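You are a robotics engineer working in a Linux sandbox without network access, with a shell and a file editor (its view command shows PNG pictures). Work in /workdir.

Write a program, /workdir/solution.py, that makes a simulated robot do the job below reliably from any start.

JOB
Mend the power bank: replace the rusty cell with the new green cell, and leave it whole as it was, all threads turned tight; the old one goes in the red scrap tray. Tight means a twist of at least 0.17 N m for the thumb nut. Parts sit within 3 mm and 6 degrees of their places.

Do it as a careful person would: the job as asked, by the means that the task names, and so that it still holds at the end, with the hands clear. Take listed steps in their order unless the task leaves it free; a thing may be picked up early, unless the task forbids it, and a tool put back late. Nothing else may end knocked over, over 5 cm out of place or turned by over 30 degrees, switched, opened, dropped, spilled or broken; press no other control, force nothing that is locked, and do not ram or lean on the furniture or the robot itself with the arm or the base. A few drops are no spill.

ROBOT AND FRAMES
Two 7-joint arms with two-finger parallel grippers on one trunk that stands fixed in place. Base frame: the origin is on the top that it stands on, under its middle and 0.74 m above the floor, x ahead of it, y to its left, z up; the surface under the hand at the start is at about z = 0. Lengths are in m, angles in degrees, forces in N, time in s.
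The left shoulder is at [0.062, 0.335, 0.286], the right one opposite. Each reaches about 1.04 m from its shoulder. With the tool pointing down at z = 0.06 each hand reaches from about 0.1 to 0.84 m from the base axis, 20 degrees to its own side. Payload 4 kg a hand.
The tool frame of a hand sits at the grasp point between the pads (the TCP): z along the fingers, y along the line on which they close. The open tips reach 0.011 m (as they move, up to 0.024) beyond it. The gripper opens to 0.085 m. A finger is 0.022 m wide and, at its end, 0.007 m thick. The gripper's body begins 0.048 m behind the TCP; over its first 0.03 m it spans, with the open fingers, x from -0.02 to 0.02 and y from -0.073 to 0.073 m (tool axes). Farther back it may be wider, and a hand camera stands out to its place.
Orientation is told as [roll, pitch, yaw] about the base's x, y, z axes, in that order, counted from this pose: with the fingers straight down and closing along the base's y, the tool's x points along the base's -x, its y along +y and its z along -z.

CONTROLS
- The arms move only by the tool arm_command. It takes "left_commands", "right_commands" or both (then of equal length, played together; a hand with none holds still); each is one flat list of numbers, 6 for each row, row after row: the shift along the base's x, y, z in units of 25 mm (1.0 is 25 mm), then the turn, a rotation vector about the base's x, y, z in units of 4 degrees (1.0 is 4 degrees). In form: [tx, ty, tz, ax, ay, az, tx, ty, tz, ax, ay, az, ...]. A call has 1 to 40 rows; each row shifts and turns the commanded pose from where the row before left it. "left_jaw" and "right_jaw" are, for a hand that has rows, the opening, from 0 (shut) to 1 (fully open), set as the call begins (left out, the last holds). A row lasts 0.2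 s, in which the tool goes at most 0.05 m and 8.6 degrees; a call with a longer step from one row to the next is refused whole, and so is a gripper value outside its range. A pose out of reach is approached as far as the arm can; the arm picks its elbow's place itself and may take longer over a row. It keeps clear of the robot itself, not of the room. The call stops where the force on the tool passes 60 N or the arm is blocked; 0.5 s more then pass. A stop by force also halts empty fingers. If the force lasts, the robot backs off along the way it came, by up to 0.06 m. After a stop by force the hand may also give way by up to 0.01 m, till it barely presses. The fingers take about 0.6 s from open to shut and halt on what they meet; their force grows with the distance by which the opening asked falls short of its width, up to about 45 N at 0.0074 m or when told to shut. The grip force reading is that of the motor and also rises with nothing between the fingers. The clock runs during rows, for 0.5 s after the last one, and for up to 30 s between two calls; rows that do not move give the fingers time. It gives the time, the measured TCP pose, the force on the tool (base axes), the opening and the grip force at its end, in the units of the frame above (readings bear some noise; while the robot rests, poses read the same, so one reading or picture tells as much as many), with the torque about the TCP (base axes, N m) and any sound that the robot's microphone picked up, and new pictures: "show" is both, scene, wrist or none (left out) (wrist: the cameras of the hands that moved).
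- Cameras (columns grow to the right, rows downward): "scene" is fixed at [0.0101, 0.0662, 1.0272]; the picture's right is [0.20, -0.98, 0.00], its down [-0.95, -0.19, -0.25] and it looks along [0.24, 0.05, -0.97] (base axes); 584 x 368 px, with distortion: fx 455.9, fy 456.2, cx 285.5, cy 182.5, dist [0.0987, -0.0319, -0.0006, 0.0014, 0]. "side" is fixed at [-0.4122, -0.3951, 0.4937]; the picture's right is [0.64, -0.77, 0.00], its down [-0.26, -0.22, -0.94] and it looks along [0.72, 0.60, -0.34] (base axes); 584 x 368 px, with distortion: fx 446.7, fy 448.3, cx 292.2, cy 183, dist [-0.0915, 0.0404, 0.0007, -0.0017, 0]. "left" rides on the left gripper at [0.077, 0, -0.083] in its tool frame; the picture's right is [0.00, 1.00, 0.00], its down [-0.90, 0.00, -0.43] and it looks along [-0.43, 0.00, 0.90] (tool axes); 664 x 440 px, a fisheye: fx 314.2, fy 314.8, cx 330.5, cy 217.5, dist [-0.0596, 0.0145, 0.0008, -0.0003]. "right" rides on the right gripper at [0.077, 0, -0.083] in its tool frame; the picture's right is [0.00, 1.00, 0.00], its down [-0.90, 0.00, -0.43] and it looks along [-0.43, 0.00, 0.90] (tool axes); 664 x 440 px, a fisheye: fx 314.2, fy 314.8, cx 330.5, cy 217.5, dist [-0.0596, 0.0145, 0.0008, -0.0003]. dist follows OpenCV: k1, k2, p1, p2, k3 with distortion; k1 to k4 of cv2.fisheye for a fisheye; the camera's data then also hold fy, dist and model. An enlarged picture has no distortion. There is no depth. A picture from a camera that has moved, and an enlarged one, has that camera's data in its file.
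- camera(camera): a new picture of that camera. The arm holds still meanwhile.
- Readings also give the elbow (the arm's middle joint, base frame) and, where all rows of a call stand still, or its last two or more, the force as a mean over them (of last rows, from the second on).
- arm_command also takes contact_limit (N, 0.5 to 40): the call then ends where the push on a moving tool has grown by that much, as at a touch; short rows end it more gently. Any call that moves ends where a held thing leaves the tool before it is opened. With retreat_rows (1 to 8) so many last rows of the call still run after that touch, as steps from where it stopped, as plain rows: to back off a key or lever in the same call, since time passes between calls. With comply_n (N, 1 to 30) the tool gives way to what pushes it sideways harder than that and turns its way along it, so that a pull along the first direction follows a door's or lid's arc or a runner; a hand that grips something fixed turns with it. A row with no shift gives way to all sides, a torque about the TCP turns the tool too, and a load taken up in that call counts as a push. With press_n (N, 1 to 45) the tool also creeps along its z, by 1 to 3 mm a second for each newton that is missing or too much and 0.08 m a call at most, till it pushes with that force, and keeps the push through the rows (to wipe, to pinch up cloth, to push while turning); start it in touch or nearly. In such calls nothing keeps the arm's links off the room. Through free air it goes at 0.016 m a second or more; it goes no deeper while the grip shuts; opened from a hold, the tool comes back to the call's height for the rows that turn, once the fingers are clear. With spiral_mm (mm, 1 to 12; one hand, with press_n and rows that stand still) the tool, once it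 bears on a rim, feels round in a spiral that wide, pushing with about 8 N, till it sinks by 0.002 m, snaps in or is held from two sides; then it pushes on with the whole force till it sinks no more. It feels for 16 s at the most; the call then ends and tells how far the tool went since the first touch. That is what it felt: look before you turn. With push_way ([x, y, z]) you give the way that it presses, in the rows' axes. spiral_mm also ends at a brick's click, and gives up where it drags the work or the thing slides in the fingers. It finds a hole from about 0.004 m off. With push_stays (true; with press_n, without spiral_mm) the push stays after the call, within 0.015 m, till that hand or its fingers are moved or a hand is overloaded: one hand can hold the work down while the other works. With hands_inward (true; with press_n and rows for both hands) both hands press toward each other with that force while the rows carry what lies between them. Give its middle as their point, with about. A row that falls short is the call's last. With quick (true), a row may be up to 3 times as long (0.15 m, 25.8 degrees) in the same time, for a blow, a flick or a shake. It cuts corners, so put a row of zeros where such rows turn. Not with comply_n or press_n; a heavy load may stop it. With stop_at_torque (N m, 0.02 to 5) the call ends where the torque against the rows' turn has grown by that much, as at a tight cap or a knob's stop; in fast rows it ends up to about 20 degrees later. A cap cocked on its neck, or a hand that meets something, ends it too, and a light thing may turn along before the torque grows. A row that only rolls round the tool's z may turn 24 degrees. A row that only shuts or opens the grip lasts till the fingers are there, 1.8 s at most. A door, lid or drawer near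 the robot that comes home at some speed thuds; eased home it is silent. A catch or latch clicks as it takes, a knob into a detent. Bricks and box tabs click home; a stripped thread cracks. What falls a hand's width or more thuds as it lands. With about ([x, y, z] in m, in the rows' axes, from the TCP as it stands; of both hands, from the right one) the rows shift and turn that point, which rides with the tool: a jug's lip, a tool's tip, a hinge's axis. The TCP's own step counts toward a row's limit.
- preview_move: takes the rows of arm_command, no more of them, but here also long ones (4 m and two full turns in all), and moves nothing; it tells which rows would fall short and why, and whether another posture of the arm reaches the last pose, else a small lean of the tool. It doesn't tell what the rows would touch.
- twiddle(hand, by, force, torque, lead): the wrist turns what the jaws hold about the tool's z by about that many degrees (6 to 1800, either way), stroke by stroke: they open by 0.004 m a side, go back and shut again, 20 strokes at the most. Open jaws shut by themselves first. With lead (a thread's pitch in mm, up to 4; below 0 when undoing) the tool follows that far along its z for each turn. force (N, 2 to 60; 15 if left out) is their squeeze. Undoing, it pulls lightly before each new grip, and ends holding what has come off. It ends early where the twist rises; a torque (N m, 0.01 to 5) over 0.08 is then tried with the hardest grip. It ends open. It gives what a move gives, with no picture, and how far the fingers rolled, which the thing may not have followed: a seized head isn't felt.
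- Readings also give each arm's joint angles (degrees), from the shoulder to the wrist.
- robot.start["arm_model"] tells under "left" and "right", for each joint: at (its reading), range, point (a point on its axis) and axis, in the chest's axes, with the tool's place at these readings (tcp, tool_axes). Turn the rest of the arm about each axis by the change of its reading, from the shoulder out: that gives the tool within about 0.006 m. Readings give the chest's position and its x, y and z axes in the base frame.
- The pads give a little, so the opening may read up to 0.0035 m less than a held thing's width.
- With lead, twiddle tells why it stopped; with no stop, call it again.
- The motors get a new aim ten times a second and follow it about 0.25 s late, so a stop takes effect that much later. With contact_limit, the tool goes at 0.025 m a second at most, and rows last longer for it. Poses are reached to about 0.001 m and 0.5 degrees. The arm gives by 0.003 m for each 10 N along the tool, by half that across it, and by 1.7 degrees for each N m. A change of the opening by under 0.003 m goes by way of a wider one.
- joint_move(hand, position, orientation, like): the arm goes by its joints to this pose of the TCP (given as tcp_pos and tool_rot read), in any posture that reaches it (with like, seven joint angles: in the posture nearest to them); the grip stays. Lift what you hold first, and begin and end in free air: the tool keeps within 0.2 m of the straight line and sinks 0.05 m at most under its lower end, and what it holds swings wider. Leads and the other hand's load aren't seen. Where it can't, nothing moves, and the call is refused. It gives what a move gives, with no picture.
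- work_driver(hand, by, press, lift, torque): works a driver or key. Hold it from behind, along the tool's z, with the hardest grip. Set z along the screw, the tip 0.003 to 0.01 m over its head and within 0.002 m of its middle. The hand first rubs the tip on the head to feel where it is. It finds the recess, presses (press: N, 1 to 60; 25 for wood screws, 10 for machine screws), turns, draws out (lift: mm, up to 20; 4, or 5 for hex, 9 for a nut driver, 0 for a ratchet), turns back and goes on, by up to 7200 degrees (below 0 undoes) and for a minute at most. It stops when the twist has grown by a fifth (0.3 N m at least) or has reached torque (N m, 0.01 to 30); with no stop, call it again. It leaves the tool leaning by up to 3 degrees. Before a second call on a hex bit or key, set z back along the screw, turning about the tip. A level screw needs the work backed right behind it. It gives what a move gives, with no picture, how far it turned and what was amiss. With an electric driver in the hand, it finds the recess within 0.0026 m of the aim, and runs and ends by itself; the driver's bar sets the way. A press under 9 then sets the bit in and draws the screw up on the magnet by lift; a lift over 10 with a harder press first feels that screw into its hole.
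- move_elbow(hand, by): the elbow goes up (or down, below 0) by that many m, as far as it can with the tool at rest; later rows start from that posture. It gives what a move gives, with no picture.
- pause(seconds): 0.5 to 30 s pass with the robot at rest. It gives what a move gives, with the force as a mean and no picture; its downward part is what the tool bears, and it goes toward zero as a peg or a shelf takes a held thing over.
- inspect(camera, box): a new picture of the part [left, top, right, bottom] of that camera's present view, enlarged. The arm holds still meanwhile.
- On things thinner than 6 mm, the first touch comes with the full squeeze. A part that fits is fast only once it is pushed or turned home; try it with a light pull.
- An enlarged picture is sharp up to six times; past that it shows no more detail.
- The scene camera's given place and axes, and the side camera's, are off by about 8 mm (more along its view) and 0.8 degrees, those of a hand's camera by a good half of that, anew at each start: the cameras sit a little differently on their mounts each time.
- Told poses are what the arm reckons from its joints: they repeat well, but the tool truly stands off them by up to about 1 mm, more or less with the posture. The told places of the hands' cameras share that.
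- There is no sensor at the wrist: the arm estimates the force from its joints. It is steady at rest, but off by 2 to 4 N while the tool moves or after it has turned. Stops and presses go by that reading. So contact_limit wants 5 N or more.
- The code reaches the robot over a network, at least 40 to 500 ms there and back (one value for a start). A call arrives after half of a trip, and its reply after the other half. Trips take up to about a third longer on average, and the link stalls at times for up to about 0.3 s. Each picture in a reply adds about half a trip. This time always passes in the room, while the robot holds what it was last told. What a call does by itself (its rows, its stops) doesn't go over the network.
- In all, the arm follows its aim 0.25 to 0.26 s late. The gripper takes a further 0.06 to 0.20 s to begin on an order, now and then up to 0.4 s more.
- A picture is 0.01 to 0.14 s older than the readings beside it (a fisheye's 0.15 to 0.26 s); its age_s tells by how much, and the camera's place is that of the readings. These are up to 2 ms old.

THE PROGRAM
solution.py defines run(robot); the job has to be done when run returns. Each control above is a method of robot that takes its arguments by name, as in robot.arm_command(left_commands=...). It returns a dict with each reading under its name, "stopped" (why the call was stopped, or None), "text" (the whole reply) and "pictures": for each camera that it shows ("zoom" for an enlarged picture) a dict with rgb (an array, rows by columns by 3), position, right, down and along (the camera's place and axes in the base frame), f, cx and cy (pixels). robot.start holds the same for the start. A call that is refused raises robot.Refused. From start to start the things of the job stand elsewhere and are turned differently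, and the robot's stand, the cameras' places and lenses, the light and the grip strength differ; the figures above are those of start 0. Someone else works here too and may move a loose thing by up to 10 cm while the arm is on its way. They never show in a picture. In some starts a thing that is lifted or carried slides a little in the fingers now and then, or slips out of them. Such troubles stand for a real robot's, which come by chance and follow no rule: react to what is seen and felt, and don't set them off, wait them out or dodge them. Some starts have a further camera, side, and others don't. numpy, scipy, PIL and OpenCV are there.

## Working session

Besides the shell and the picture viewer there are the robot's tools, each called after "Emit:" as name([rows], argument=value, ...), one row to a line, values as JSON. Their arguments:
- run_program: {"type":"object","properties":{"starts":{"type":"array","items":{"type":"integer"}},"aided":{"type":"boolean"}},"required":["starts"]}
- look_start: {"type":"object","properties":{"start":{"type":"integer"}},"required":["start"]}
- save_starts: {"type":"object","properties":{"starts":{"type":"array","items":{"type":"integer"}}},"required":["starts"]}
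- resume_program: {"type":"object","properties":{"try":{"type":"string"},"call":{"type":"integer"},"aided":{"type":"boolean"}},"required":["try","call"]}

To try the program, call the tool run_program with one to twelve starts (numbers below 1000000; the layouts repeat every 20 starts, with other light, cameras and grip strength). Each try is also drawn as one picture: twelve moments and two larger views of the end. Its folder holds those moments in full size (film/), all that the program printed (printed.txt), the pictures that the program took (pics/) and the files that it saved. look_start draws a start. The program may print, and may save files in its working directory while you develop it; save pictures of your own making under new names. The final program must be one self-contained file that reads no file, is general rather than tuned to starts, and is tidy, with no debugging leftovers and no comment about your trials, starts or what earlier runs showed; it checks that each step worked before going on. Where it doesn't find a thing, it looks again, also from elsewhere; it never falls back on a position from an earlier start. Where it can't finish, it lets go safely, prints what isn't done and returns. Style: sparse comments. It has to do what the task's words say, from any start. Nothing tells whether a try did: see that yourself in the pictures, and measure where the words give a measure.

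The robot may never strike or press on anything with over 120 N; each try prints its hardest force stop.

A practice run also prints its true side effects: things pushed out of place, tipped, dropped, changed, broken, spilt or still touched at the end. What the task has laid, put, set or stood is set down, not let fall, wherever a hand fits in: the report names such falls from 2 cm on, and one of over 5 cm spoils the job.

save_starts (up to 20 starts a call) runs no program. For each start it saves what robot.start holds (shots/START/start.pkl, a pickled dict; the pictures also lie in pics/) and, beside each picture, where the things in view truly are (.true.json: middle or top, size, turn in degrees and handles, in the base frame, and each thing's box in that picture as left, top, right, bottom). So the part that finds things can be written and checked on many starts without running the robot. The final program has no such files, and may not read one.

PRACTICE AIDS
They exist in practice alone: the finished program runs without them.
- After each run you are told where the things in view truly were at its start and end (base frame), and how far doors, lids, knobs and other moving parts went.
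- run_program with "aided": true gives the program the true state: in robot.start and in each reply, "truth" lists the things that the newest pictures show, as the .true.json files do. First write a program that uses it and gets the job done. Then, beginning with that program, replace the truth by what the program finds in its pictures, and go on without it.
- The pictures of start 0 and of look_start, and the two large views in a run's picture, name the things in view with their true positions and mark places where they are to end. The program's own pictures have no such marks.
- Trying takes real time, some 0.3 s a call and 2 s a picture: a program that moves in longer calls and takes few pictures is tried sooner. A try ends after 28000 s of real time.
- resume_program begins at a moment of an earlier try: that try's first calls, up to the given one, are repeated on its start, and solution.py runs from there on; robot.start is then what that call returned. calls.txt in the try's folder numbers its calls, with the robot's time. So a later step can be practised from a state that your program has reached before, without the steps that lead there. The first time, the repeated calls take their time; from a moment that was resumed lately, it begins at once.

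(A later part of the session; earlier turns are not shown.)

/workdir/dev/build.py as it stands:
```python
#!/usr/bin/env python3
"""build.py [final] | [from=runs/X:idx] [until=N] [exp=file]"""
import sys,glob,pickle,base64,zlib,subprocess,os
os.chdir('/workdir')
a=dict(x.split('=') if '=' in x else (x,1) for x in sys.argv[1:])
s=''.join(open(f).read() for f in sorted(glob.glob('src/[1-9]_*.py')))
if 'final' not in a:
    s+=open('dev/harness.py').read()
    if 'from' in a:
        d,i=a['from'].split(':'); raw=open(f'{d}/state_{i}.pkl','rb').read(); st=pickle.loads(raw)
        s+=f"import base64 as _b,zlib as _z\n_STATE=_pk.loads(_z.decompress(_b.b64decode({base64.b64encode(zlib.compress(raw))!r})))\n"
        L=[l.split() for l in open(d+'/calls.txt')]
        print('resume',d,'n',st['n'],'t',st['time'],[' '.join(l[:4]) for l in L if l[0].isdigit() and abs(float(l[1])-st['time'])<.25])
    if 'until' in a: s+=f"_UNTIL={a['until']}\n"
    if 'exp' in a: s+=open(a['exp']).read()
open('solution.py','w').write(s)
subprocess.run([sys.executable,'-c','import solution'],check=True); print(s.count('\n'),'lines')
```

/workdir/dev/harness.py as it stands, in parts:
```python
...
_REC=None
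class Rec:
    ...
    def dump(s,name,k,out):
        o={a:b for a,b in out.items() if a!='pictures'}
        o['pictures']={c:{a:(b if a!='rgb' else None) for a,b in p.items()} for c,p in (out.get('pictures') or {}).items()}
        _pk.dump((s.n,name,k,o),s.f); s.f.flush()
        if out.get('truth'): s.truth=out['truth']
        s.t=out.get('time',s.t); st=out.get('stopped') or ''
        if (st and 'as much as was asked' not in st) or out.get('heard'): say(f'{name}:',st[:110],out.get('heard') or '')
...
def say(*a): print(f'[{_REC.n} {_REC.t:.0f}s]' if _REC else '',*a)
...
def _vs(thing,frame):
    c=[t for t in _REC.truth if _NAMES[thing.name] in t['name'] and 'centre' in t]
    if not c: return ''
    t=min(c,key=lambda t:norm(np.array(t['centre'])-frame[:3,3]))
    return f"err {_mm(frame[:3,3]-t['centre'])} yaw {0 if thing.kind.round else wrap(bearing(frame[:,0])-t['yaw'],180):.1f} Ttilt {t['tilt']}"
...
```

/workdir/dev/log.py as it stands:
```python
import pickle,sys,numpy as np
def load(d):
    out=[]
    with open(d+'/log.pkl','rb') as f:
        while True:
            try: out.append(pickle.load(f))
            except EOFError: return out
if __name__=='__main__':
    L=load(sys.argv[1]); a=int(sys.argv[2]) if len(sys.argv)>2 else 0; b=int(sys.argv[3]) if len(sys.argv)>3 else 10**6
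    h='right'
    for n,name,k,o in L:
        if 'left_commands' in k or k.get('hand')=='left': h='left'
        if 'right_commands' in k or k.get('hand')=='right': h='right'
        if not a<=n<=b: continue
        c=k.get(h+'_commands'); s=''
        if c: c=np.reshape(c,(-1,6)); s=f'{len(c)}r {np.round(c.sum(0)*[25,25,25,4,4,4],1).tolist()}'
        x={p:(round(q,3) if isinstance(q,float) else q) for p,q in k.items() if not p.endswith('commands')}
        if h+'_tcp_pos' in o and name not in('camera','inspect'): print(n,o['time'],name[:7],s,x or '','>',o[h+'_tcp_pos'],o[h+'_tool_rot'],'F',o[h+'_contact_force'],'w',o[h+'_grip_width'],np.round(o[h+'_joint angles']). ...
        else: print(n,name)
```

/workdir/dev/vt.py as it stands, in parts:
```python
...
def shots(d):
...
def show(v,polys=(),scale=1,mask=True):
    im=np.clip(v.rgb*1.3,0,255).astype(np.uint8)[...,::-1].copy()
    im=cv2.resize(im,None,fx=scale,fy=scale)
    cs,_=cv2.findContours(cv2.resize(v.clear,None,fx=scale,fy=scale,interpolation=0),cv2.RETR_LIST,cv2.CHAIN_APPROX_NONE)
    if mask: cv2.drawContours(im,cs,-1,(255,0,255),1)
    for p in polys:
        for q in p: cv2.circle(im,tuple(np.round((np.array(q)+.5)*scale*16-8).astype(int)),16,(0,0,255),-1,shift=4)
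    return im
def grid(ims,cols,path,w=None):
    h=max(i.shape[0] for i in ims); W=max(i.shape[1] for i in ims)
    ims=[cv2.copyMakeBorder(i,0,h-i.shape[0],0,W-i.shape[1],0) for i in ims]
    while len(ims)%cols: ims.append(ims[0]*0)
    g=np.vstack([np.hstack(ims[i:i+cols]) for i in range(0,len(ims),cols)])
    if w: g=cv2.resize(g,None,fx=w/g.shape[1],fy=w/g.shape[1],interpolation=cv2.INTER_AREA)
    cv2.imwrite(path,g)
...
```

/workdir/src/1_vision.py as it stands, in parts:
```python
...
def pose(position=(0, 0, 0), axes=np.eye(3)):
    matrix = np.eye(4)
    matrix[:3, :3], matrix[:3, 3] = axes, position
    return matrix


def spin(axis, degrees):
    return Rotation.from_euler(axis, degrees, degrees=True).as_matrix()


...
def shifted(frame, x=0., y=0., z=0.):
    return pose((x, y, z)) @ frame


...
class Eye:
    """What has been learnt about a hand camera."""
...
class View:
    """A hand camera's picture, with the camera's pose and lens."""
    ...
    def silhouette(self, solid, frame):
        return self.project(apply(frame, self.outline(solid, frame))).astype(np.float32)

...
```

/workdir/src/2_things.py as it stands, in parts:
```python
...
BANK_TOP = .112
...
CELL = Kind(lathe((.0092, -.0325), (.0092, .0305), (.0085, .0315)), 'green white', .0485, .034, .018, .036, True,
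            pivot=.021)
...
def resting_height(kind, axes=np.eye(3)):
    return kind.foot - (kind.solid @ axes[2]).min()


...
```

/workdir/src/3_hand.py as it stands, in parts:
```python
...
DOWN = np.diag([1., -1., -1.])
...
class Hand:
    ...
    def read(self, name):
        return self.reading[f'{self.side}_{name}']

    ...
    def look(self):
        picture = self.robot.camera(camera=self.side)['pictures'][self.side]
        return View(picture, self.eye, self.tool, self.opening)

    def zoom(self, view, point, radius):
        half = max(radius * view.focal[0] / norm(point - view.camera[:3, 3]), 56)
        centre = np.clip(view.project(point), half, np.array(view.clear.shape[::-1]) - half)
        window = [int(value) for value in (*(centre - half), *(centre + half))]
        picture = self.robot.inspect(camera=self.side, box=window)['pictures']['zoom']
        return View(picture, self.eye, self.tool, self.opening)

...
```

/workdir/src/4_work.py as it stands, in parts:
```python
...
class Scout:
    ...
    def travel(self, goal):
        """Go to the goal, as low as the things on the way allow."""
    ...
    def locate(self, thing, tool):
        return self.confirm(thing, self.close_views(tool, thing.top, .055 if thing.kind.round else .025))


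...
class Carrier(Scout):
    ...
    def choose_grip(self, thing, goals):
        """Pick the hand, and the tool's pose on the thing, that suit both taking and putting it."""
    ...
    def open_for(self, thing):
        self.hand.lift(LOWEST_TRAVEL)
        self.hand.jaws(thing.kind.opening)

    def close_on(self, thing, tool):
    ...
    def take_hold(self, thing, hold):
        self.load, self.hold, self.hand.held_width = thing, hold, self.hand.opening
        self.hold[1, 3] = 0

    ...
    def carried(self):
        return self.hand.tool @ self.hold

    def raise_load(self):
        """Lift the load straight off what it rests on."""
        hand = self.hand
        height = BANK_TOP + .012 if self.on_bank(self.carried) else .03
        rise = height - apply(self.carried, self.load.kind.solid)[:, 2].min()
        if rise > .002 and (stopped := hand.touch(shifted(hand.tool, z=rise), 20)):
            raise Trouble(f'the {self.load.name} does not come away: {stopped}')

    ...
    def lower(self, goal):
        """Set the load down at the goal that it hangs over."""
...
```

Emit:
run_program(starts=[3,1])

```text
start 3: the program ran to its end; ended at 682 s after 370 calls; force stops 0; side effects: none; picture: runs/016_start3/film.png
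truly, at the start (base frame, m): green cell middle [0.353, 0.054, 0.033], turned -60.0 degrees; yellow hood middle [0.228, 0.06, 0.075], turned -90.0 degrees; thumb nut middle [0.228, 0.128, 0.105], turned -90.0 degrees; thumb nut middle [0.228, -0.008, 0.105], turned -90.0 degrees; scrap top [0.318, -0.19, 0.004], turned -90.0 degrees; leaflet middle [0.587, 0.03, 0.133], turned -93.0 degrees; ring binder middle [0.588, -0.49, 0.159], turned -90.0 degrees; red scrap tray middle [0.318, -0.19, 0.012], turned -90.0 degrees; power bank middle [0.212, 0.06, 0.056], turned -90.0 degrees; magnifying glass middle [0.618, 0.48, 0.009], turned -65.0 degrees
truly, at the end (base frame, m): green cell middle [0.229, 0.105, 0.049], turned -90.0 degrees; green cell middle [0.229, 0.082, 0.049], turned -90.0 degrees; green cell middle [0.378, 0.043, 0.009], turned -105.0 degrees; green cell middle [0.229, 0.037, 0.049], turned -90.0 degrees; green cell middle [0.229, 0.014, 0.049], turned -90.0 degrees; blue contact board middle [0.381, 0.191, 0.006], turned -120.0 degrees; yellow hood middle [0.099, 0.17, 0.023], turned -120.0 degrees; thumb nut middle [0.319, -0.05, 0.007], turned 160.0 degrees; thumb nut middle [0.292, 0.143, 0.012], turned -45.0 degrees; rusty cell middle [0.319, -0.191, 0.037], turned -120.0 degrees; scrap top [0.318, -0.19, 0.004], turned -90.0 degrees; power bank middle [0.213, 0.059, 0.056], turned -90.0 degrees
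Trying to take off the second nut: the load slipped out of the fingers
Trying to put in the new cell: the new cell does not go into its place
Trying to put in the new cell: the load slipped out of the fingers
Trying to put in the new cell: the new cell is not to be seen
Trying to put in the new cell: the new cell is not to be seen
Trying to put in the new cell: the new cell is not to be seen
Not done: put in the new cell, put back the contact board, put back the hood, tighten the first nut, tighten the second nut

start 1: the program ran to its end; ended at 1170 s after 619 calls; force stops 0; side effects: none; picture: runs/016_start1/film.png
truly, at the start (base frame, m): green cell middle [0.381, 0.078, 0.033], turned 70.0 degrees; yellow hood middle [0.228, -0.09, 0.075], turned -90.0 degrees; thumb nut middle [0.228, -0.022, 0.105], turned -90.0 degrees; thumb nut middle [0.228, -0.158, 0.105], turned -90.0 degrees; scrap top [0.314, -0.195, 0.004], turned 93.0 degrees; leaflet middle [0.578, -0.111, 0.133], turned -98.0 degrees; ring binder middle [0.588, -0.64, 0.159], turned -90.0 degrees; magnifying glass middle [0.618, 0.33, 0.009], turned -65.0 degrees; red scrap tray middle [0.314, -0.195, 0.012], turned 93.0 degrees
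truly, at the end (base frame, m): green cell middle [0.228, -0.045, 0.049], turned -90.0 degrees; green cell middle [0.228, -0.069, 0.049], turned -93.0 degrees; green cell middle [0.401, -0.029, 0.033], turned -122.0 degrees; green cell middle [0.228, -0.112, 0.049], turned -105.0 degrees; green cell middle [0.228, -0.136, 0.049], turned -90.0 degrees; blue contact board middle [0.081, 0.151, 0.006], turned -61.0 degrees; yellow hood middle [0.2, 0.169, 0.023], turned -90.0 degrees; thumb nut middle [0.32, -0.071, 0.007], turned -14.0 degrees; thumb nut middle [0.321, 0.009, 0.007], turned 4.0 degrees; rusty cell middle [0.318, -0.198, 0.037], turned -177.0 degrees; scrap top [0.314, -0.195, 0.004], turned 93.0 degrees; leaflet middle [0.578, -0.111, 0.133], turned -98.0 degrees; power bank middle [0.212, -0.091, 0.056], turned -90.0 degrees; red scrap tray middle [0.314, -0.195, 0.012], turned 93.0 degrees
Trying to put the rusty cell in the tray: the rusty cell is not to be seen
Trying to put in the new cell: the new cell does not go into its place
Trying to put in the new cell: the new cell does not go into its place
Trying to put in the new cell: the new cell does not go into its place
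Trying to put in the new cell: the new cell does not go into its place
Trying to put in the new cell: the new cell does not go into its place
Not done: put in the new cell, put back the contact board, put back the hood, tighten the first nut, tighten the second nut
```

```bash
cd /workdir; grep -v "align\|touch False" runs/016_start3/out.txt | cut -c1-190 | sed -n 1,200p
```

```text
[0 0s] == 0 find the parts
[33 55s]    calib right [ 4.03 -7.61 10.02  0.25  0.14 -0.02] [0.88 0.86 0.89 0.88 0.89 0.88 0.88 0.89] 
[33 55s]    search tray [ 319.5 -192.1   12.2] 90 tilt 0 
[33 55s]    search new cell [355.   53.4  31.9] 0 tilt 0 
[33 55s] == 1 take off the first nut
[38 67s]    locate first thumb nut True [228.4 128.5 105.3] 89.9 tilt 0.0 [0.87 0.71] 
[81 198s] twiddle: it has come off its thread and is still held 
[84 202s]    hold first thumb nut [ 0.4  0.3 18.1] d [ 0.4  0.3 -1.4  0.  -0.7  0. ] [0.6] w 0.0248 
[87 212s]    hold first thumb nut [ 0.4  0.5 17.3] d [ 0.   0.2 -0.8  0.   0.1  0. ] [0.6] w 0.0248 
[89 216s]      touch True [ 0.4 -0.2 10.2] z 26.0 F [-4.0, 0.2, 2.2]
[89 216s]    let go first thumb nut [320.  -50.    6.5] 0 gap 2.2
[91 219s] == 2 take off the second nut
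[98 227s]    locate second thumb nut True [228.7  -8.  105.3] 89.9 tilt 0.0 [0.93 0.78] 
[140 336s] twiddle: it has come off its thread and is still held 
[143 339s]    hold second thumb nut [ 0.1 -0.1 18.3] d [ 0.1 -0.1 -1.2  0.  -0.1  0. ] [0.79] w 0.0245 
[144 346s] arm_command: stopped in row 32 (right hand): the held thing left the tool; the commanded pose is now the measured one thud
Trying to take off the second nut: the load slipped out of the fingers
[144 346s] !! TROUBLE; recover
[153 360s]    search second thumb nut [628.4 -48.6   6.5] 0 tilt 0 
[153 360s] == 2 take off the second nut
[153 360s] == 3 lift off the hood
[153 360s]    grip hood right turn 90 lean 0
[158 366s]    locate hood True [228.5  59.2  75.7] 90.1 tilt 0.0 [0.97 0.95] 
[166 381s]    hold hood [ 0.  -0.4 21.2] d [ 0.2 -0.4 -1.2 -0.2 -0.5 -0.1] [0.91] w 0.0439 
[169 386s]    hold hood [-0.1  0.1 22.1] d [-0.1  0.5  0.9  0.   0.5  0.1] [0.97] w 0.0439 
[171 391s]      touch True [-0.6  1.2  8.9] z 46.3 F [-0.9, 0.1, 0.8]
[171 391s]    let go hood [100.  170.   23.2] 60 gap 0.9
[173 394s] == 4 lift off the contact board
[173 394s]    grip contact board right turn 90 lean 0
[182 405s]    locate contact board True [228.9  59.9  82.9] 89.7 tilt 0.0 [0.9  0.96] 
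[190 417s]    hold contact board [-0.4  0.4 26. ] d [-0.5  0.4 -0.1 -0.   0.5  0.1] [0.97] w 0.016 
[193 422s]    hold contact board [-1. -0. 27.] d [-0.6 -0.4  1.1 -0.  -0.8 -0.1] [0.95] w 0.016 
[195 427s]      touch True [0.7 0.5 7.6] z 28.6 F [1.7, -0.6, 1.8]
[195 427s]    let go contact board [380. 190.   2.] 60 gap -0.4
[197 430s] == 5 find the rusty cell
[204 438s]    cells [-0.7 -0.1  0.7]q1.0 [-0.8 -0.1  0.6]q1.0 [-0.  0.  0.]q0.0 [-0.4 -0.3  0.9]q1.0 [-0.3 -0.2  0.7]q1.0 bank [228.8  59.5] 89.8
[204 438s]    rust [0.   0.   0.96 0.   0.  ]
[204 438s] == 6 put the rusty cell in the tray
[204 438s]    grip rusty cell right turn 90 lean 0
[210 445s]    cells [-0.4 -0.1  0.1]q1.0 [-0.4 -0.1  0.1]q1.0 [0. 0. 0.]q0.0 [ 0.1 -0.1  0.5]q1.0 [ 0.2 -0.1  0.5]q1.0 bank [228.9  59.3] 89.8
[210 445s]    rust [0.   0.   0.94 0.   0.  ]
[219 462s]    hold rusty cell [ 0.6  0.1 33. ] d [ 0.9  0.1 -0.6 -0.   0.1  0. ] [0.77] w 0.0184 
[222 468s]    hold rusty cell [ 0.4  0.3 32.7] d [-0.2  0.2 -0.3  0.  -1.2 -0. ] [0.88] w 0.0184 
[222 468s]    locate tray True [ 319.4 -190.3   12. ] 89.8 tilt 0.0 [0.89] 
[224 473s]      touch True [0.1 0.9 8.7] z 70.1 F [-0.2, -0.8, -0.6]
[224 473s]    let go rusty cell [ 319.5 -192.1   36.7] 60 gap 0.7
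[230 480s]    locate rusty cell True [ 320.2 -191.    37.1] 59.6 tilt 0.0 [0.46 0.54] 
[230 480s] == 7 put in the new cell
[230 480s]    grip new cell right turn 60 lean 0
[235 486s]    cells [-0.4 -0.1 -0.2]q1.0 [-0.3 -0.1  0. ]q1.0 [0. 0. 0.]q0.0 [ 0.4 -0.1  0.5]q1.0 [ 0.5 -0.   0.4]q1.0 bank [229.   59.4] 89.82
[235 486s]    grip new cell right turn 60 lean 0
[240 492s]    locate new cell True [354.2  54.3  32.3] 59.8 tilt 0.0 [0.65 0.86] 
[246 502s]    hold new cell [ 1.9 -0.2 37.9] d [ 1.6 -0.2  3.5  0.  -9.2  0. ] [0.75] w 0.0184 
[249 506s]    hold new cell [ 2.5 -0.  38.7] d [ 0.6  0.2  0.7 -0.   0.2 -0. ] [0.85] w 0.018 
[255 515s]    hold new cell [ 3.1 -0.3 39.9] d [ 0.6 -0.3  1.2 -0.   1.4 -0. ] [0.54] w 0.018 
[256 516s]      touch True [-0.2  0.3 20.4] z 103.8 F [1.0, -0.2, -3.5]
[258 519s]    hold new cell [ 2.  -0.2 39.7] d [-1.1  0.1 -0.2  0.  -1.5  0. ] [0.67] w 0.018 
[262 524s]    hold new cell [ 1.7 -0.1 39.8] d [-0.2  0.1  0.1  0.  -2.1  0. ] [0.51] w 0.018 
[263 526s]      touch True [-1.2  0.  18.9] z 102.3 F [-2.8, 0.5, -1.7]
[265 528s]    hold new cell [ 2.1 -0.2 40.4] d [ 0.3 -0.1  0.6 -0.   1.  -0. ] [0.57] w 0.018 
[268 531s]    hold new cell [ 2.   0.2 40.8] d [-0.   0.4  0.4  0.   0.   0. ] [0.58] w 0.018 
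[269 534s]      touch True [-0.4  1.1 17.4] z 101.7 F [1.0, 2.1, -4.5]
[271 536s]    hold new cell [ 1.5 -0.2 41. ] d [-0.5 -0.4  0.2  0.  -1.6 -0. ] [0.59] w 0.018 
[274 539s]    hold new cell [ 1.9 -0.  41.6] d [ 0.3  0.1  0.6 -0.   1.3 -0. ] [0.45] w 0.018 
[275 541s]      touch True [-0.5  0.3 31.3] z 116.1 F [-1.7, 0.4, 1.1]
[277 543s]    hold new cell [ 1.  -0.2 41.1] d [-0.8 -0.1 -0.5  0.  -2.   0. ] [0.63] w 0.018 
[283 550s]    hold new cell [ 1.3  0.1 41.8] d [ 0.3  0.2  0.7 -0.   2.1 -0. ] [0.6] w 0.018 
[285 552s]    hold new cell [ 1.  -0.2 42. ] d [-0.3 -0.2  0.3 -0.   0.1  0. ] [0.58] w 0.018 
[288 556s]    hold new cell [ 0.5 -0.2 41.5] d [-0.4 -0.1 -0.6  0.  -4.1  0. ] [0.43] w 0.018 
[290 558s]    hold new cell [ 1.1 -0.5 41.7] d [ 0.6 -0.3  0.2 -0.   2.4 -0. ] [0.71] w 0.018 
[293 561s]    hold new cell [ 0.9  0.  41.6] d [-0.3  0.6 -0.1  0.  -0.7  0. ] [0.58] w 0.018 
[294 563s]      touch True [-0.3  0.5 18.7] z 103.7 F [2.5, 3.2, -1.0]
[296 566s]    hold new cell [ 0.9 -0.3 41.4] d [ 0.1 -0.3 -0.1  0.  -0.8  0. ] [0.7] w 0.018 
Trying to put in the new cell: the new cell does not go into its place
[296 566s] !! TROUBLE; recover
[298 570s]    hold new cell [ 1.1 -0.1 41.4] d [ 0.1  0.2 -0.1 -0.   0.  -0. ] [0.78] w 0.018 
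[301 574s]    hold new cell [-0.  -0.2 40.9] d [-1.1 -0.1 -0.5 -0.   1.  -0. ] [0.7] w 0.018 
[303 578s] arm_command: stopped in row 7 (right hand): the held thing left the tool; the commanded pose is now the measured one 
Trying to put in the new cell: the load slipped out of the fingers
[303 578s] !! TROUBLE; recover
Trying to put in the new cell: the new cell is not to be seen
[319 605s] !! TROUBLE; recover
[320 606s] == 7 put in the new cell
[320 606s]    grip new cell right turn 60 lean 0
[325 614s]    cells [ 0.1 -0.3  1. ]q1.0 [ 0.7 -0.2  1.3]q1.0 [0. 0. 0.]q0.0 [ 0.4 -0.3  1.6]q1.0 [ 0.3 -0.1  1.4]q1.0 bank [229.2  59.8] 89.93
[325 614s]    grip new cell right turn 60 lean 0
Trying to put in the new cell: the new cell is not to be seen
[344 643s] !! TROUBLE; recover
[345 645s] == 7 put in the new cell
[345 645s]    grip new cell right turn 60 lean 0
[350 651s]    cells [-0.4 -0.   0.5]q1.0 [0.2 0.1 0.7]q1.0 [0. 0. 0.]q0.0 [-0.1 -0.   1.4]q1.0 [-0.1  0.1  1.2]q1.0 bank [229.2  59.7] 89.95
[350 651s]    grip new cell right turn 60 lean 0
Trying to put in the new cell: the new cell is not to be seen
Not done: put in the new cell, put back the contact board, put back the hood, tighten the first nut, tighten the second nut
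[369 680s] !! TROUBLE; recover
[370 682s] end; real 841
```

View /workdir/runs/016_start3/film.png

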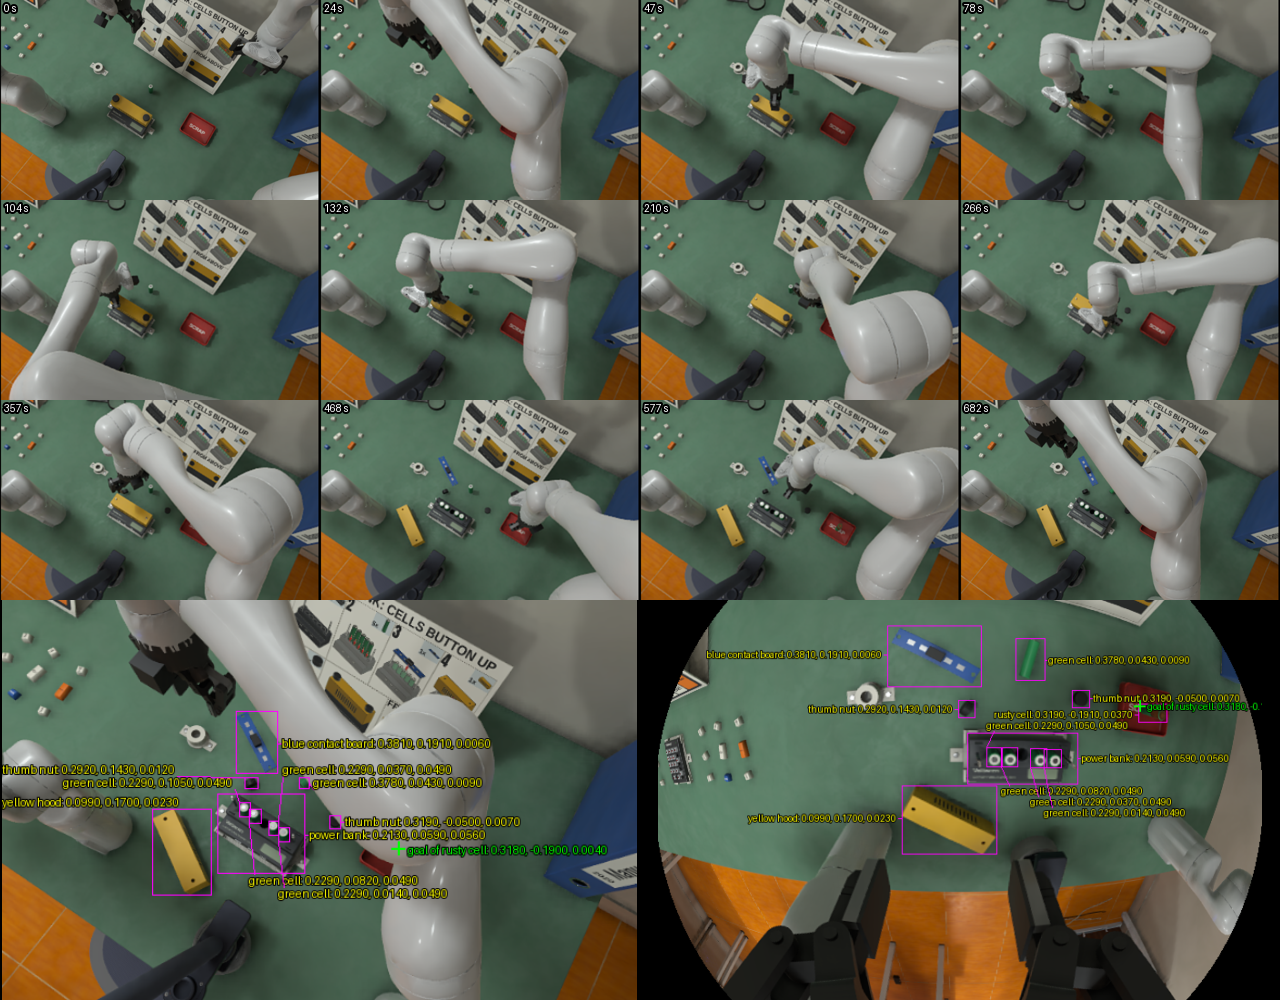

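```bash
cd /workdir && grep -n "== 6" runs/016_start1/out.txt | head -1; sed -n '/== 6/,$p' runs/016_start1/out.txt | cut -c1-170 | head -60; python3 dev/log.py runs/016_start3 250 257 | cut -c1-220
```

```text
48:[207 496s] == 6 put the rusty cell in the tray
[207 496s] == 6 put the rusty cell in the tray
[207 496s]    grip rusty cell right turn 90 lean 0
[213 505s]    cells [ 0.1 -0.1  0.9]q1.0 [-0.1  0.2  0.9]q1.0 [ 0. -0.  0.]q0.0 [-0.2  0.   1. ]q1.0 [-0.2  0.1  0.8]q1.0 bank [228.  -90.1] 90.46
[213 505s]    rust [0.   0.   0.98 0.   0.  ]
[216 510s]      align 1 [-0.2  0.  -0.1 -0.1 -0.2 -0.2]
[217 513s]      touch False [-0.3  0.4  0. ] z 82.5 F [0.9, 1.5, -1.9]
[219 520s]      touch False [-0.1 -0.4 -0.6] z 190.1 F [0.0, 0.4, 1.6]
[220 520s]    hold rusty cell [ 1.6 -0.8 35.2] d [ 2.  -0.8  1.  -0.  11.6  0. ] [0.6] w 0.0184 
[223 527s]    hold rusty cell [ 1.4 -0.1 37.2] d [ -0.1   0.7   1.9   0.  -20.3  -0. ] [0.74] w 0.0184 
[223 527s]    locate tray True [ 313.  -195.4   11.8] 93.2 tilt 0.0 [0.82] 
[225 533s]      touch True [0.5 0.2 5.5] z 71.0 F [-0.6, 0.0, 2.9]
[225 533s]    let go rusty cell [ 314.7 -197.1   37. ] 3 gap -2.6
Trying to put the rusty cell in the tray: the rusty cell is not to be seen
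[244 567s] !! TROUBLE; recover
[245 569s] == 6 put the rusty cell in the tray
[245 569s] == 7 put in the new cell
[245 569s]    grip new cell right turn 45 lean 0
[250 578s]    cells [ 0.3 -0.2  0.7]q1.0 [ 0.2 -0.1  0.8]q1.0 [0. 0. 0.]q0.0 [ 0.3 -0.2  1.4]q1.0 [ 0.2 -0.1  1.3]q1.0 bank [228.1 -89.9] 90.49
[250 578s]    grip new cell right turn 45 lean 0
[255 585s]    locate new cell True [380.9  78.4  32.1] 45.5 tilt 0.0 [0.6  0.85] 
[259 593s]      align 4 [-0.3  0.5 -0.1 -0.1 -0.1  0. ]
[260 595s]      touch False [ 0.1 -0.5 -0. ] z 66.1 F [0.1, -0.7, 0.1]
[262 600s]      touch False [-0.2 -0.2  0. ] z 96.5 F [-0.4, -0.5, 0.6]
[263 600s]    hold new cell [-1.1 -0.2 34.3] d [-1.3 -0.2  0.3 -0.   0.2 -0. ] [0.84] w 0.0184 
[266 606s]    hold new cell [ 2.6 -0.6 37.4] d [ 3.7 -0.4  3.1 -0.   7.1  0. ] [0.46] w 0.0181 
[270 614s]      align 4 [ 0.7  0.2  0.7  0.  -0.1 -0.4]
[271 616s]      touch False [-0.6  0.3  1.1] z 116.8 F [-2.5, 1.1, 6.3]
[272 616s]    hold new cell [ 2.6 -0.4 37.7] d [-0.   0.2  0.3 -0.   2.8  0. ] [0.55] w 0.0181 
[273 619s]      touch False [-0.3 -0.3 -1.9] z 130.4 F [0.6, -0.3, -1.7]
[274 619s]    hold new cell [ 0.7 -0.5 37.2] d [-1.9 -0.1 -0.5  0.  -5.  -0. ] [0.61] w 0.0181 
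[277 624s]      align 3 [ 0.1 -0.  -0.1 -0.1 -0.1  0.2]
[278 626s]      touch True [-0.5  0.8  1.9] z 116.5 F [-2.0, 1.7, -0.3]
[279 626s]    hold new cell [ 0.6 -0.9 35.6] d [-0.1 -0.4 -1.6 -0.   6.   0. ] [0.46] w 0.0181 
[280 629s]      touch False [ 0.6 -0.4  0.2] z 130.2 F [1.1, -1.1, -1.6]
[281 629s]    hold new cell [-1.1 -0.7 34.5] d [-1.7  0.2 -1.1  0.  -5.8 -0. ] [0.58] w 0.0181 
[282 631s]      align 1 [-0.2  0.2  0.2  0.1 -0.   0.2]
[283 633s]      touch False [-0.1  0.4 -0.1] z 111.8 F [-1.1, -1.4, -1.0]
[284 633s]    hold new cell [-2.  -0.1 32.9] d [-0.9  0.6 -1.6 -0.   3.3  0. ] [0.72] w 0.0181 
[285 636s]      touch False [-0.5 -0.6 -1.1] z 126.0 F [-0.1, -1.0, -0.8]
[286 636s]    hold new cell [-2.9 -0.4 31.3] d [-1.  -0.3 -1.7  0.  -3.5 -0. ] [0.59] w 0.0181 
[287 638s]      align 1 [ 0.   0.3  0.8 -0.1 -0.   0.3]
[288 639s]      touch True [ 0.2 -0.6  8.2] z 117.4 F [-1.3, -1.3, 0.5]
[289 639s]    hold new cell [ 0.6 -0.9 33.5] d [ 3.5 -0.5  2.2 -0.   1.6  0. ] [0.47] w 0.0181 
[290 642s]      touch False [ 0.1  0.4 -0.5] z 127.4 F [2.4, -0.2, -1.5]
[291 642s]    hold new cell [ 0.6 -0.9 33.5] d [0. 0. 0. 0. 0. 0.] [0.32] w 0.0181 
[294 647s]      align 3 [-0.3 -0.2 -0.3  0.1  0.2 -0.3]
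[295 649s]      touch True [-0.5  0.6  6.5] z 117.0 F [0.0, -0.9, 0.3]
[296 649s]    hold new cell [ 2.5 -0.3 35.3] d [ 1.9  0.6  1.8 -0.   7.1  0. ] [0.52] w 0.0181 
[297 652s]      touch False [ 0.4 -0.1 -0.4] z 129.5 F [-2.1, 0.9, -1.2]
[298 652s]    hold new cell [ 0.1 -0.7 34.7] d [-2.4 -0.4 -0.6  0.  -7.1 -0. ] [0.5] w 0.0181 
[299 654s]      align 1 [-0.   0.2 -0.1 -0.3  0.1  0.2]
[300 656s]      touch False [0.6 0.9 0.1] z 112.0 F [-0.5, 3.3, 1.2]
[301 656s]    hold new cell [-1.5 -0.7 32.6] d [-1.7 -0.  -2.1  0.  -1.8 -0. ] [0.7] w 0.0181 
[302 658s]      touch True [-0.2 -0.9 23.4] z 100.1 F [-0.3, -0.7, -2.8]
[303 661s]      touch False [-0.1 -0.2  0.5] z 127.2 F [1.7, 0.8, -1.3]
[304 661s]    hold new cell [-1.5 -0.7 31.4] d [ 0.   0.  -1.2  0.  -1.7  0. ] [0.61] w 0.0181 
[305 663s]      align 1 [ 0.3 -0.  -0.  -0.2 -0.  -0.3]
[306 665s]      touch False [-0.6  0.2 -0.5] z 108.2 F [0.7, 0.5, -0.7]
[307 665s]    hold new cell [-0.9 -1.1 29.3] d [ 0.6 -0.4 -2.  -0.   7.2  0. ] [0.69] w 0.0181 
[308 668s]      touch False [ 0.6 -0.8  0.4] z 124.1 F [-0.9, -1.2, -1.3]
250 508.6 arm_com 6r [-0.0, -0.6, -67.6, 0.0, 0.1, 0.2]  > [0.2292, 0.0512, 0.126] [0.0, 8.9, -89.9] F [1.6, -0.7, -0.1] w 0.018 [42, 27, -28, 115, 16, 34, 10] 
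251 510.0 arm_com 4r [-0.2, -0.3, 0.2, 0.1, -0.1, -0.2]  > [0.2285, 0.0507, 0.1264] [0.0, 8.9, -90.0] F [-2.1, -0.2, -1.3] w 0.018 [42, 27, -28, 115, 16, 34, 10] 
252 511.4 arm_com 4r [0.3, 0.1, -0.1, 0.1, -0.1, -0.1]  > [0.2294, 0.0506, 0.1263] [0.2, 9.4, -90.2] F [-0.6, -0.7, 0.1] w 0.018 [42, 26, -28, 116, 16, 33, 10] 
253 512.8 arm_com 4r [-0.4, 0.2, -0.0, -0.2, 0.1, 0.0]  > [0.229, 0.0513, 0.1268] [-0.1, 9.2, -90.3] F [-0.7, 0.8, -0.4] w 0.018 [42, 27, -28, 115, 16, 33, 10] 
254 514.6 arm_com 6r [0.0, 0.0, -11.0, 0.0, 0.0, 0.0] {'contact_limit': 8} > [0.2288, 0.0507, 0.1151] [-0.1, 9.2, -90.3] F [-0.6, -1.9, -1.2] w 0.018 [43, 28, -27, 116, 17, 31, 10] 
255 camera
256 516.5 arm_com 10r [0.0, 0.0, -31.7, 0.0, 0.0, 0.0] {'contact_limit': 8} > [0.2286, 0.051, 0.1038] [-0.2, 8.9, -90.2] F [1.0, -0.2, -3.5] w 0.018 [44, 29, -26, 116, 18, 30, 9] stopped in row 5 (right hand): the force 
257 518.8 arm_com 8r [0.0, 0.0, 29.6, 0.0, 0.0, 0.0] {'contact_limit': 20} > [0.229, 0.0511, 0.1336] [-0.1, 9.2, -90.3] F [-0.1, -0.1, -1.2] w 0.018 [41, 26, -29, 115, 15, 35, 11] 
```

```bash
cd /workdir && cat dev/vt.py; ls runs/016_start1/pics | grep png | tr '\n' ' ' | cut -c1-900
```

```text
import sys,pickle,json,numpy as np,cv2,time,glob
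sys.path.insert(0,'/workdir/dev')
from log import load
for _f in sorted(glob.glob('/workdir/src/[123]_*.py')): exec(open(_f).read())
MOUNT=pose([.077,0,-.083],np.column_stack([[0,1,0],[-.9008,0,-.4343],[-.4343,0,.9008]]))
def mk(path,eye,w):
    c=pickle.load(open(path,'rb'))
    told=pose(c['position'],np.column_stack([c[k] for k in('right','down','along')]))
    return View(c,eye,told@inv(MOUNT),w)
def shots(d):
    "n -> (picture, tool, opening, truth)"
    out={}; last=None; files=iter(sorted((f for f in glob.glob(d+'/pics/*.png') if '/000_' not in f),key=lambda f:int(f.split('/')[-1].split('_')[0])))
    for n,name,k,o in load(d):
        if 'right_tcp_pos' in o: last=o
        if name in('camera','inspect'):
            h=k['camera']; (c,p),=o['pictures'].items()
            f=[next(files)]
            if h not in('left','right'): continue
            p=dict(p); p['rgb']=cv2.imread(f[0])[...,::-1]
            tool=pose(last[h+'_tcp_pos'],Rotation.from_euler('xyz',last[h+'_tool_rot'],degrees=True).as_matrix()@np.diag([-1,1,-1.]))
            out[n]=(p,tool,last[h+'_grip_width'],o.get('truth'))
    return out
def views(d,eye):
    return {n:View(p,eye,t,w) for n,(p,t,w,_) in shots(d).items()}
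def show(v,polys=(),scale=1,mask=True):
    im=np.clip(v.rgb*1.3,0,255).astype(np.uint8)[...,::-1].copy()
    im=cv2.resize(im,None,fx=scale,fy=scale)
    cs,_=cv2.findContours(cv2.resize(v.clear,None,fx=scale,fy=scale,interpolation=0),cv2.RETR_LIST,cv2.CHAIN_APPROX_NONE)
    if mask: cv2.drawContours(im,cs,-1,(255,0,255),1)
    for p in polys:
        for q in p: cv2.circle(im,tuple(np.round((np.array(q)+.5)*scale*16-8).astype(int)),16,(0,0,255),-1,shift=4)
    return im
def grid(ims,cols,path,w=None):
    h=max(i.shape[0] for i in ims); W=max(i.shape[1] for i in ims)
    ims=[cv2.copyMakeBorder(i,0,h-i.shape[0],0,W-i.shape[1],0) for i in ims]
    while len(ims)%cols: ims.append(ims[0]*0)
    g=np.vstack([np.hstack(ims[i:i+cols]) for i in range(0,len(ims),cols)])
    if w: g=cv2.resize(g,None,fx=w/g.shape[1],fy=w/g.shape[1],interpolation=cv2.INTER_AREA)
    cv2.imwrite(path,g)
np.set_printoptions(suppress=True,linewidth=200)
def calib(vs,eye,H,reach):
    m0=eye.mount
    def frames(s):
        m=nudged(m0,s[:6]); h=nudged(H,s[6:])
        return [v.camera@inv(v.told@m)@h for v in vs]
    s,q=fit(vs,HOOD.solid,'yellow',frames,[.007,.007,.008,.6,.6,.6,.015,.015,0,0,0,6],reach)
    eye.mount=nudged(m0,s[:6]); return nudged(H,s[6:]),q
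def detail(v,solid,col,F,scale=3,pad=14,reach=.002,score=False):
    pts,edge,nrm,vis=v.edges(solid,col,F,reach); sil=v.silhouette(solid,F)
    x0,y0=np.maximum(sil.min(0)-pad,0).astype(int); x1,y1=(sil.max(0)+pad).astype(int)
    src=np.clip(v.rgb*1.4,0,255).astype(np.uint8)[...,::-1] if not score else cv2.cvtColor((v.score(col)*200).astype(np.uint8),cv2.COLOR_GRAY2BGR)
    im=cv2.resize(src[y0:y1,x0:x1],None,fx=scale,fy=scale,interpolation=cv2.INTER_LINEAR)
    for P,c in (sil,(0,0,255)),(edge,(255,255,0)):
        for q in P: cv2.circle(im,tuple(np.round((q-[x0,y0]+.5)*scale*16-8).astype(int)),20,c,-1,shift=4)
    return im
PAL=dict(table=(60,90,60),yellow=(0,220,255),blue=(255,80,0),red=(0,0,255),green=(0,255,0),white=(255,255,255),black=(200,0,200))
def classes(v):
    im=np.zeros(v.rgb.shape,np.uint8)
    for k,c in PAL.items(): im[(v.score(k)>.5)&(v.clear>0)]=c
    return im
def hmap(room,s=4):
    im=cv2.applyColorMap((room.height/.34*255).astype(np.uint8),cv2.COLORMAP_JET); im[room.height==0]=(60,60,60)
    return cv2.resize(im[::-1,::-1],None,fx=s,fy=s,interpolation=0)
000_left.png 000_right.png 000_scene.png 000_side.png 009_right.png 011_right.png 014_right.png 018_right.png 021_right.png 026_right.png 031_right.png 034_right.png 037_right.png 043_right.png 047_right.png 051_right.png 053_right.png 115_right.png 119_right.png 129_right.png 131_right.png 184_right.png 188_right.png 198_right.png 200_right.png 206_right.png 209_right.png 220_right.png 223_right.png 232_right.png 235_right.png 245_right.png 247_right.png 251_right.png 253_right.png 261_right.png 264_right.png 270_right.png 272_right.png 274_right.png 277_right.png 279_right.png 282_right.png 284_right.png 286_right.png 290_right.png 292_right.png 296_right.png 298_right.png 306_right.png 309_right.png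 316_right.png 318_right.png 323_right.png 325_right.png 328_right.png 330_right.png 333_right.png 336_right.png 341_right.png 343_right.png 346_right.png 349_right.png 352_right.png 354_ri
```

```bash
cd /workdir && cat > /tmp/a.py <<'EOF'
exec(open('/workdir/dev/vt.py').read())
d='runs/016_start1'
st=pickle.load(open(d+'/state_7.pkl','rb')); eye=Eye(**st['hands'][0]['eye'])
S=shots(d); ims=[]
for n in 220,223,263,266,274,291:
    p,t,w,_=S[n]; v=View(p,eye,t,w)
    sil=v.silhouette(CELL.solid,t@pose((0,0,.034),DOWN))
    x,y=sil.mean(0).astype(int)
    im=show(v,[sil],4,False)[(y-75)*4:(y+75)*4,(x-50)*4:(x+50)*4]
    ims.append(im)
grid(ims,3,'/tmp/m.png',1100)
EOF
python3 /tmp/a.py
```

```text
(no output)
```

View /tmp/m.png

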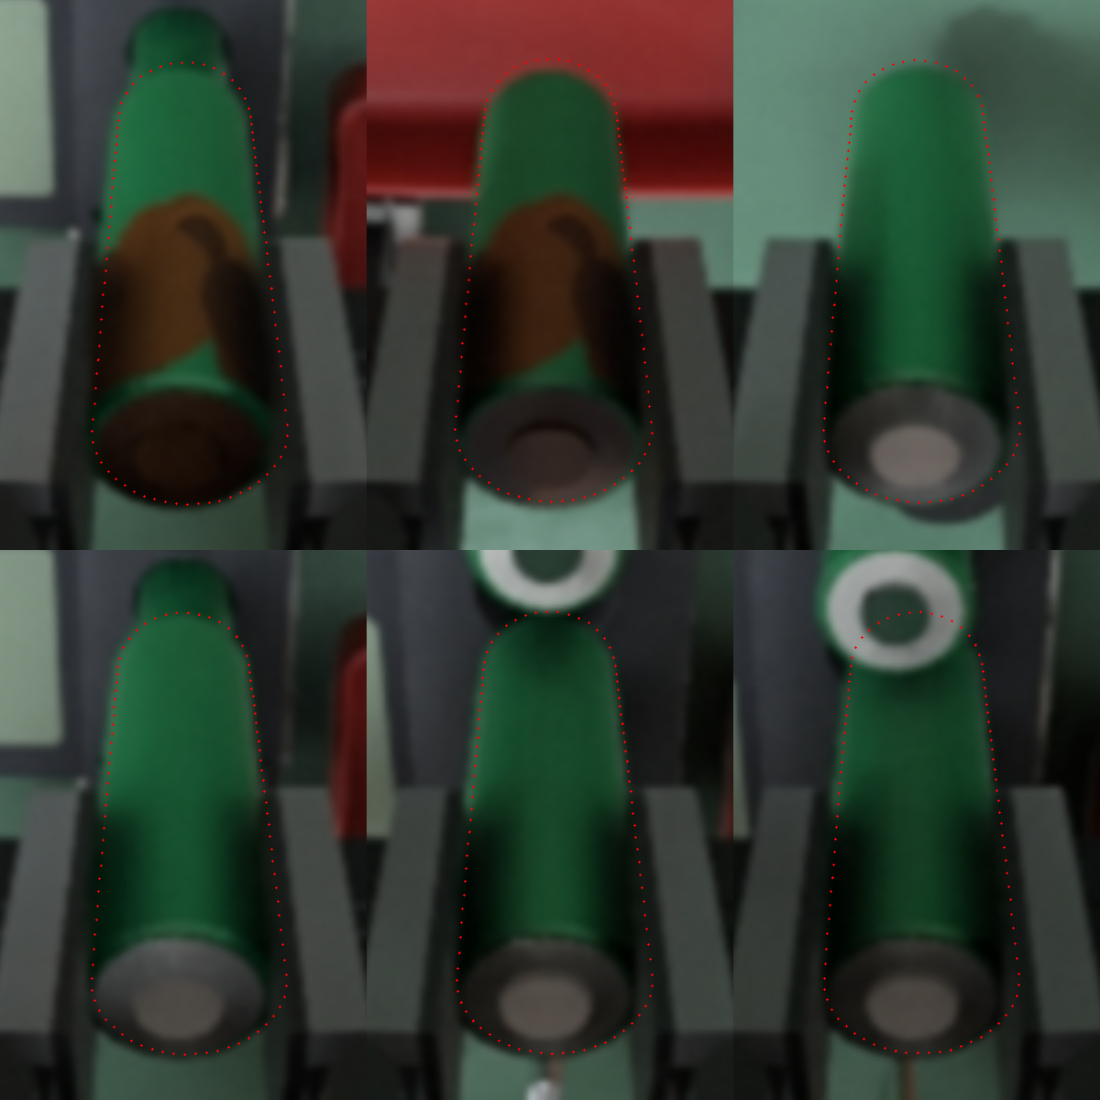

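```bash
cd /workdir && ls runs/*/pics/*zoom*.json | head -3; f=$(ls runs/*/pics/*zoom*.json | tail -1); echo $f; cat $f | tr -d '\n ' | cut -c1-700; echo; d=$(dirname $f); n=$(basename $f | cut -d_ -f1); ls $d | grep -B6 "^$n" | grep json; g=$(ls $d/*right.json | awk -F/ -v n=$n '{split($NF,a,"_"); if (a[1]+0<=n+0) l=$0} END{print l}'); cat $g | tr -d '\n ' | cut -c1-700; python3 -c "
import cv2,sys;print(cv2.imread('${f%.json}.png').shape)"
```

```text
runs/002_start0/pics/001_zoom.json
runs/002_start0/pics/002_zoom.json
runs/002_start0/pics/004_zoom.json
runs/009_start3/pics/365_zoom.json
{"position":[0.2282,0.0684,0.2103],"right":[1.0,0.0015,-0.0047],"down":[0.0035,-0.9001,0.4357],"along":[-0.0036,-0.4356,-0.9001],"f":1165.7,"cx":334.2,"cy":77.9,"age_s":0.165}

365_zoom.json
(664, 664, 3)ls: cannot access 'runs/009_start3/pics/*right.json': No such file or directory
```

```bash
cd /workdir && mkdir -p dev/exp && cat > dev/exp/hold.py <<'EOF'
def _EXPERIMENT(job,steps):
    def go():
        hand=job.hand; out=[]
        for thing,cases in (job.cell,[(0,0,0),(8,0,.004),(-8,.002,0)]),(job.nuts[0],[(0,0,0),(8,.002,.003),(-8,-.002,.003)]):
            for lean,dx,dz in cases:
                k=thing.kind
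                grip=job.choose_grip(thing,[(0,thing.pose)]); job.open_for(thing); job.locate(thing,thing.pose@grip)
                tool=thing.pose@pose((dx,0,k.pivot+dz),spin('y',lean))@pose((0,0,k.rise-k.pivot),DOWN)
                job.close_on(thing,tool); job.take_hold(thing,inv(hand.tool)@thing.pose); home=thing.pose
                def shot(tag):
                    v=hand.look(); z=hand.zoom(v,job.carried[:3,3],.03 if k is CELL else .02)
                    out.append((_REC.n,thing.name,tag,job.hold.copy())); say(tag,_vs(thing,job.carried))
                shot('grip'); job.raise_load(); shot('table')
                over=job.bank@pose((0,.018,BANK_TOP+.012+resting_height(k)))
                over=pose(over[:3,3],(job.bank if k is CELL else home)[:3,:3])
                job.travel(over@inv(job.hold)); shot('bank')
                job.travel(shifted(home,z=.04)@inv(job.hold)); job.lower(home)
        _pk.dump(out,open('holds.pkl','wb'))
    return [('exp',go)]
EOF
dev/build.py from=runs/016_start1:7 exp=dev/exp/hold.py
```

```text
resume runs/016_start1 n 245 t 569.2 ['245 569.2 s arm_command']
1361 lines
```

Emit:
resume_program(try="016_start1", call=245, aided=true)

```text
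start 1: the program ran to its end; ended at 831 s after 157 calls; force stops 0; side effects: none; picture: runs/017_start1/film.png
truly, at the start (base frame, m): green cell middle [0.381, 0.078, 0.033], turned 70.0 degrees; yellow hood middle [0.228, -0.09, 0.075], turned -90.0 degrees; thumb nut middle [0.228, -0.022, 0.105], turned -90.0 degrees; thumb nut middle [0.228, -0.158, 0.105], turned -90.0 degrees; scrap top [0.314, -0.195, 0.004], turned 93.0 degrees; leaflet middle [0.578, -0.111, 0.133], turned -98.0 degrees; ring binder middle [0.588, -0.64, 0.159], turned -90.0 degrees; magnifying glass middle [0.618, 0.33, 0.009], turned -65.0 degrees; red scrap tray middle [0.314, -0.195, 0.012], turned 93.0 degrees
truly, at the end (base frame, m): green cell middle [0.228, -0.045, 0.049], turned -90.0 degrees; green cell middle [0.229, -0.068, 0.049], turned -90.0 degrees; green cell middle [0.38, 0.078, 0.033], turned 61.0 degrees; green cell middle [0.229, -0.113, 0.049], turned -90.0 degrees; green cell middle [0.229, -0.135, 0.049], turned -90.0 degrees; blue contact board middle [0.081, 0.151, 0.006], turned -61.0 degrees; yellow hood middle [0.2, 0.169, 0.023], turned -90.0 degrees; thumb nut middle [0.321, -0.068, 0.007], turned -15.0 degrees; thumb nut middle [0.321, 0.009, 0.007], turned 4.0 degrees; rusty cell middle [0.318, -0.198, 0.037], turned -177.0 degrees; scrap top [0.314, -0.195, 0.004], turned 93.0 degrees; power bank middle [0.212, -0.091, 0.056], turned -90.0 degrees; red scrap tray middle [0.314, -0.195, 0.012], turned 93.0 degrees; leaflet middle [0.578, -0.111, 0.133], turned -98.0 degrees
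```

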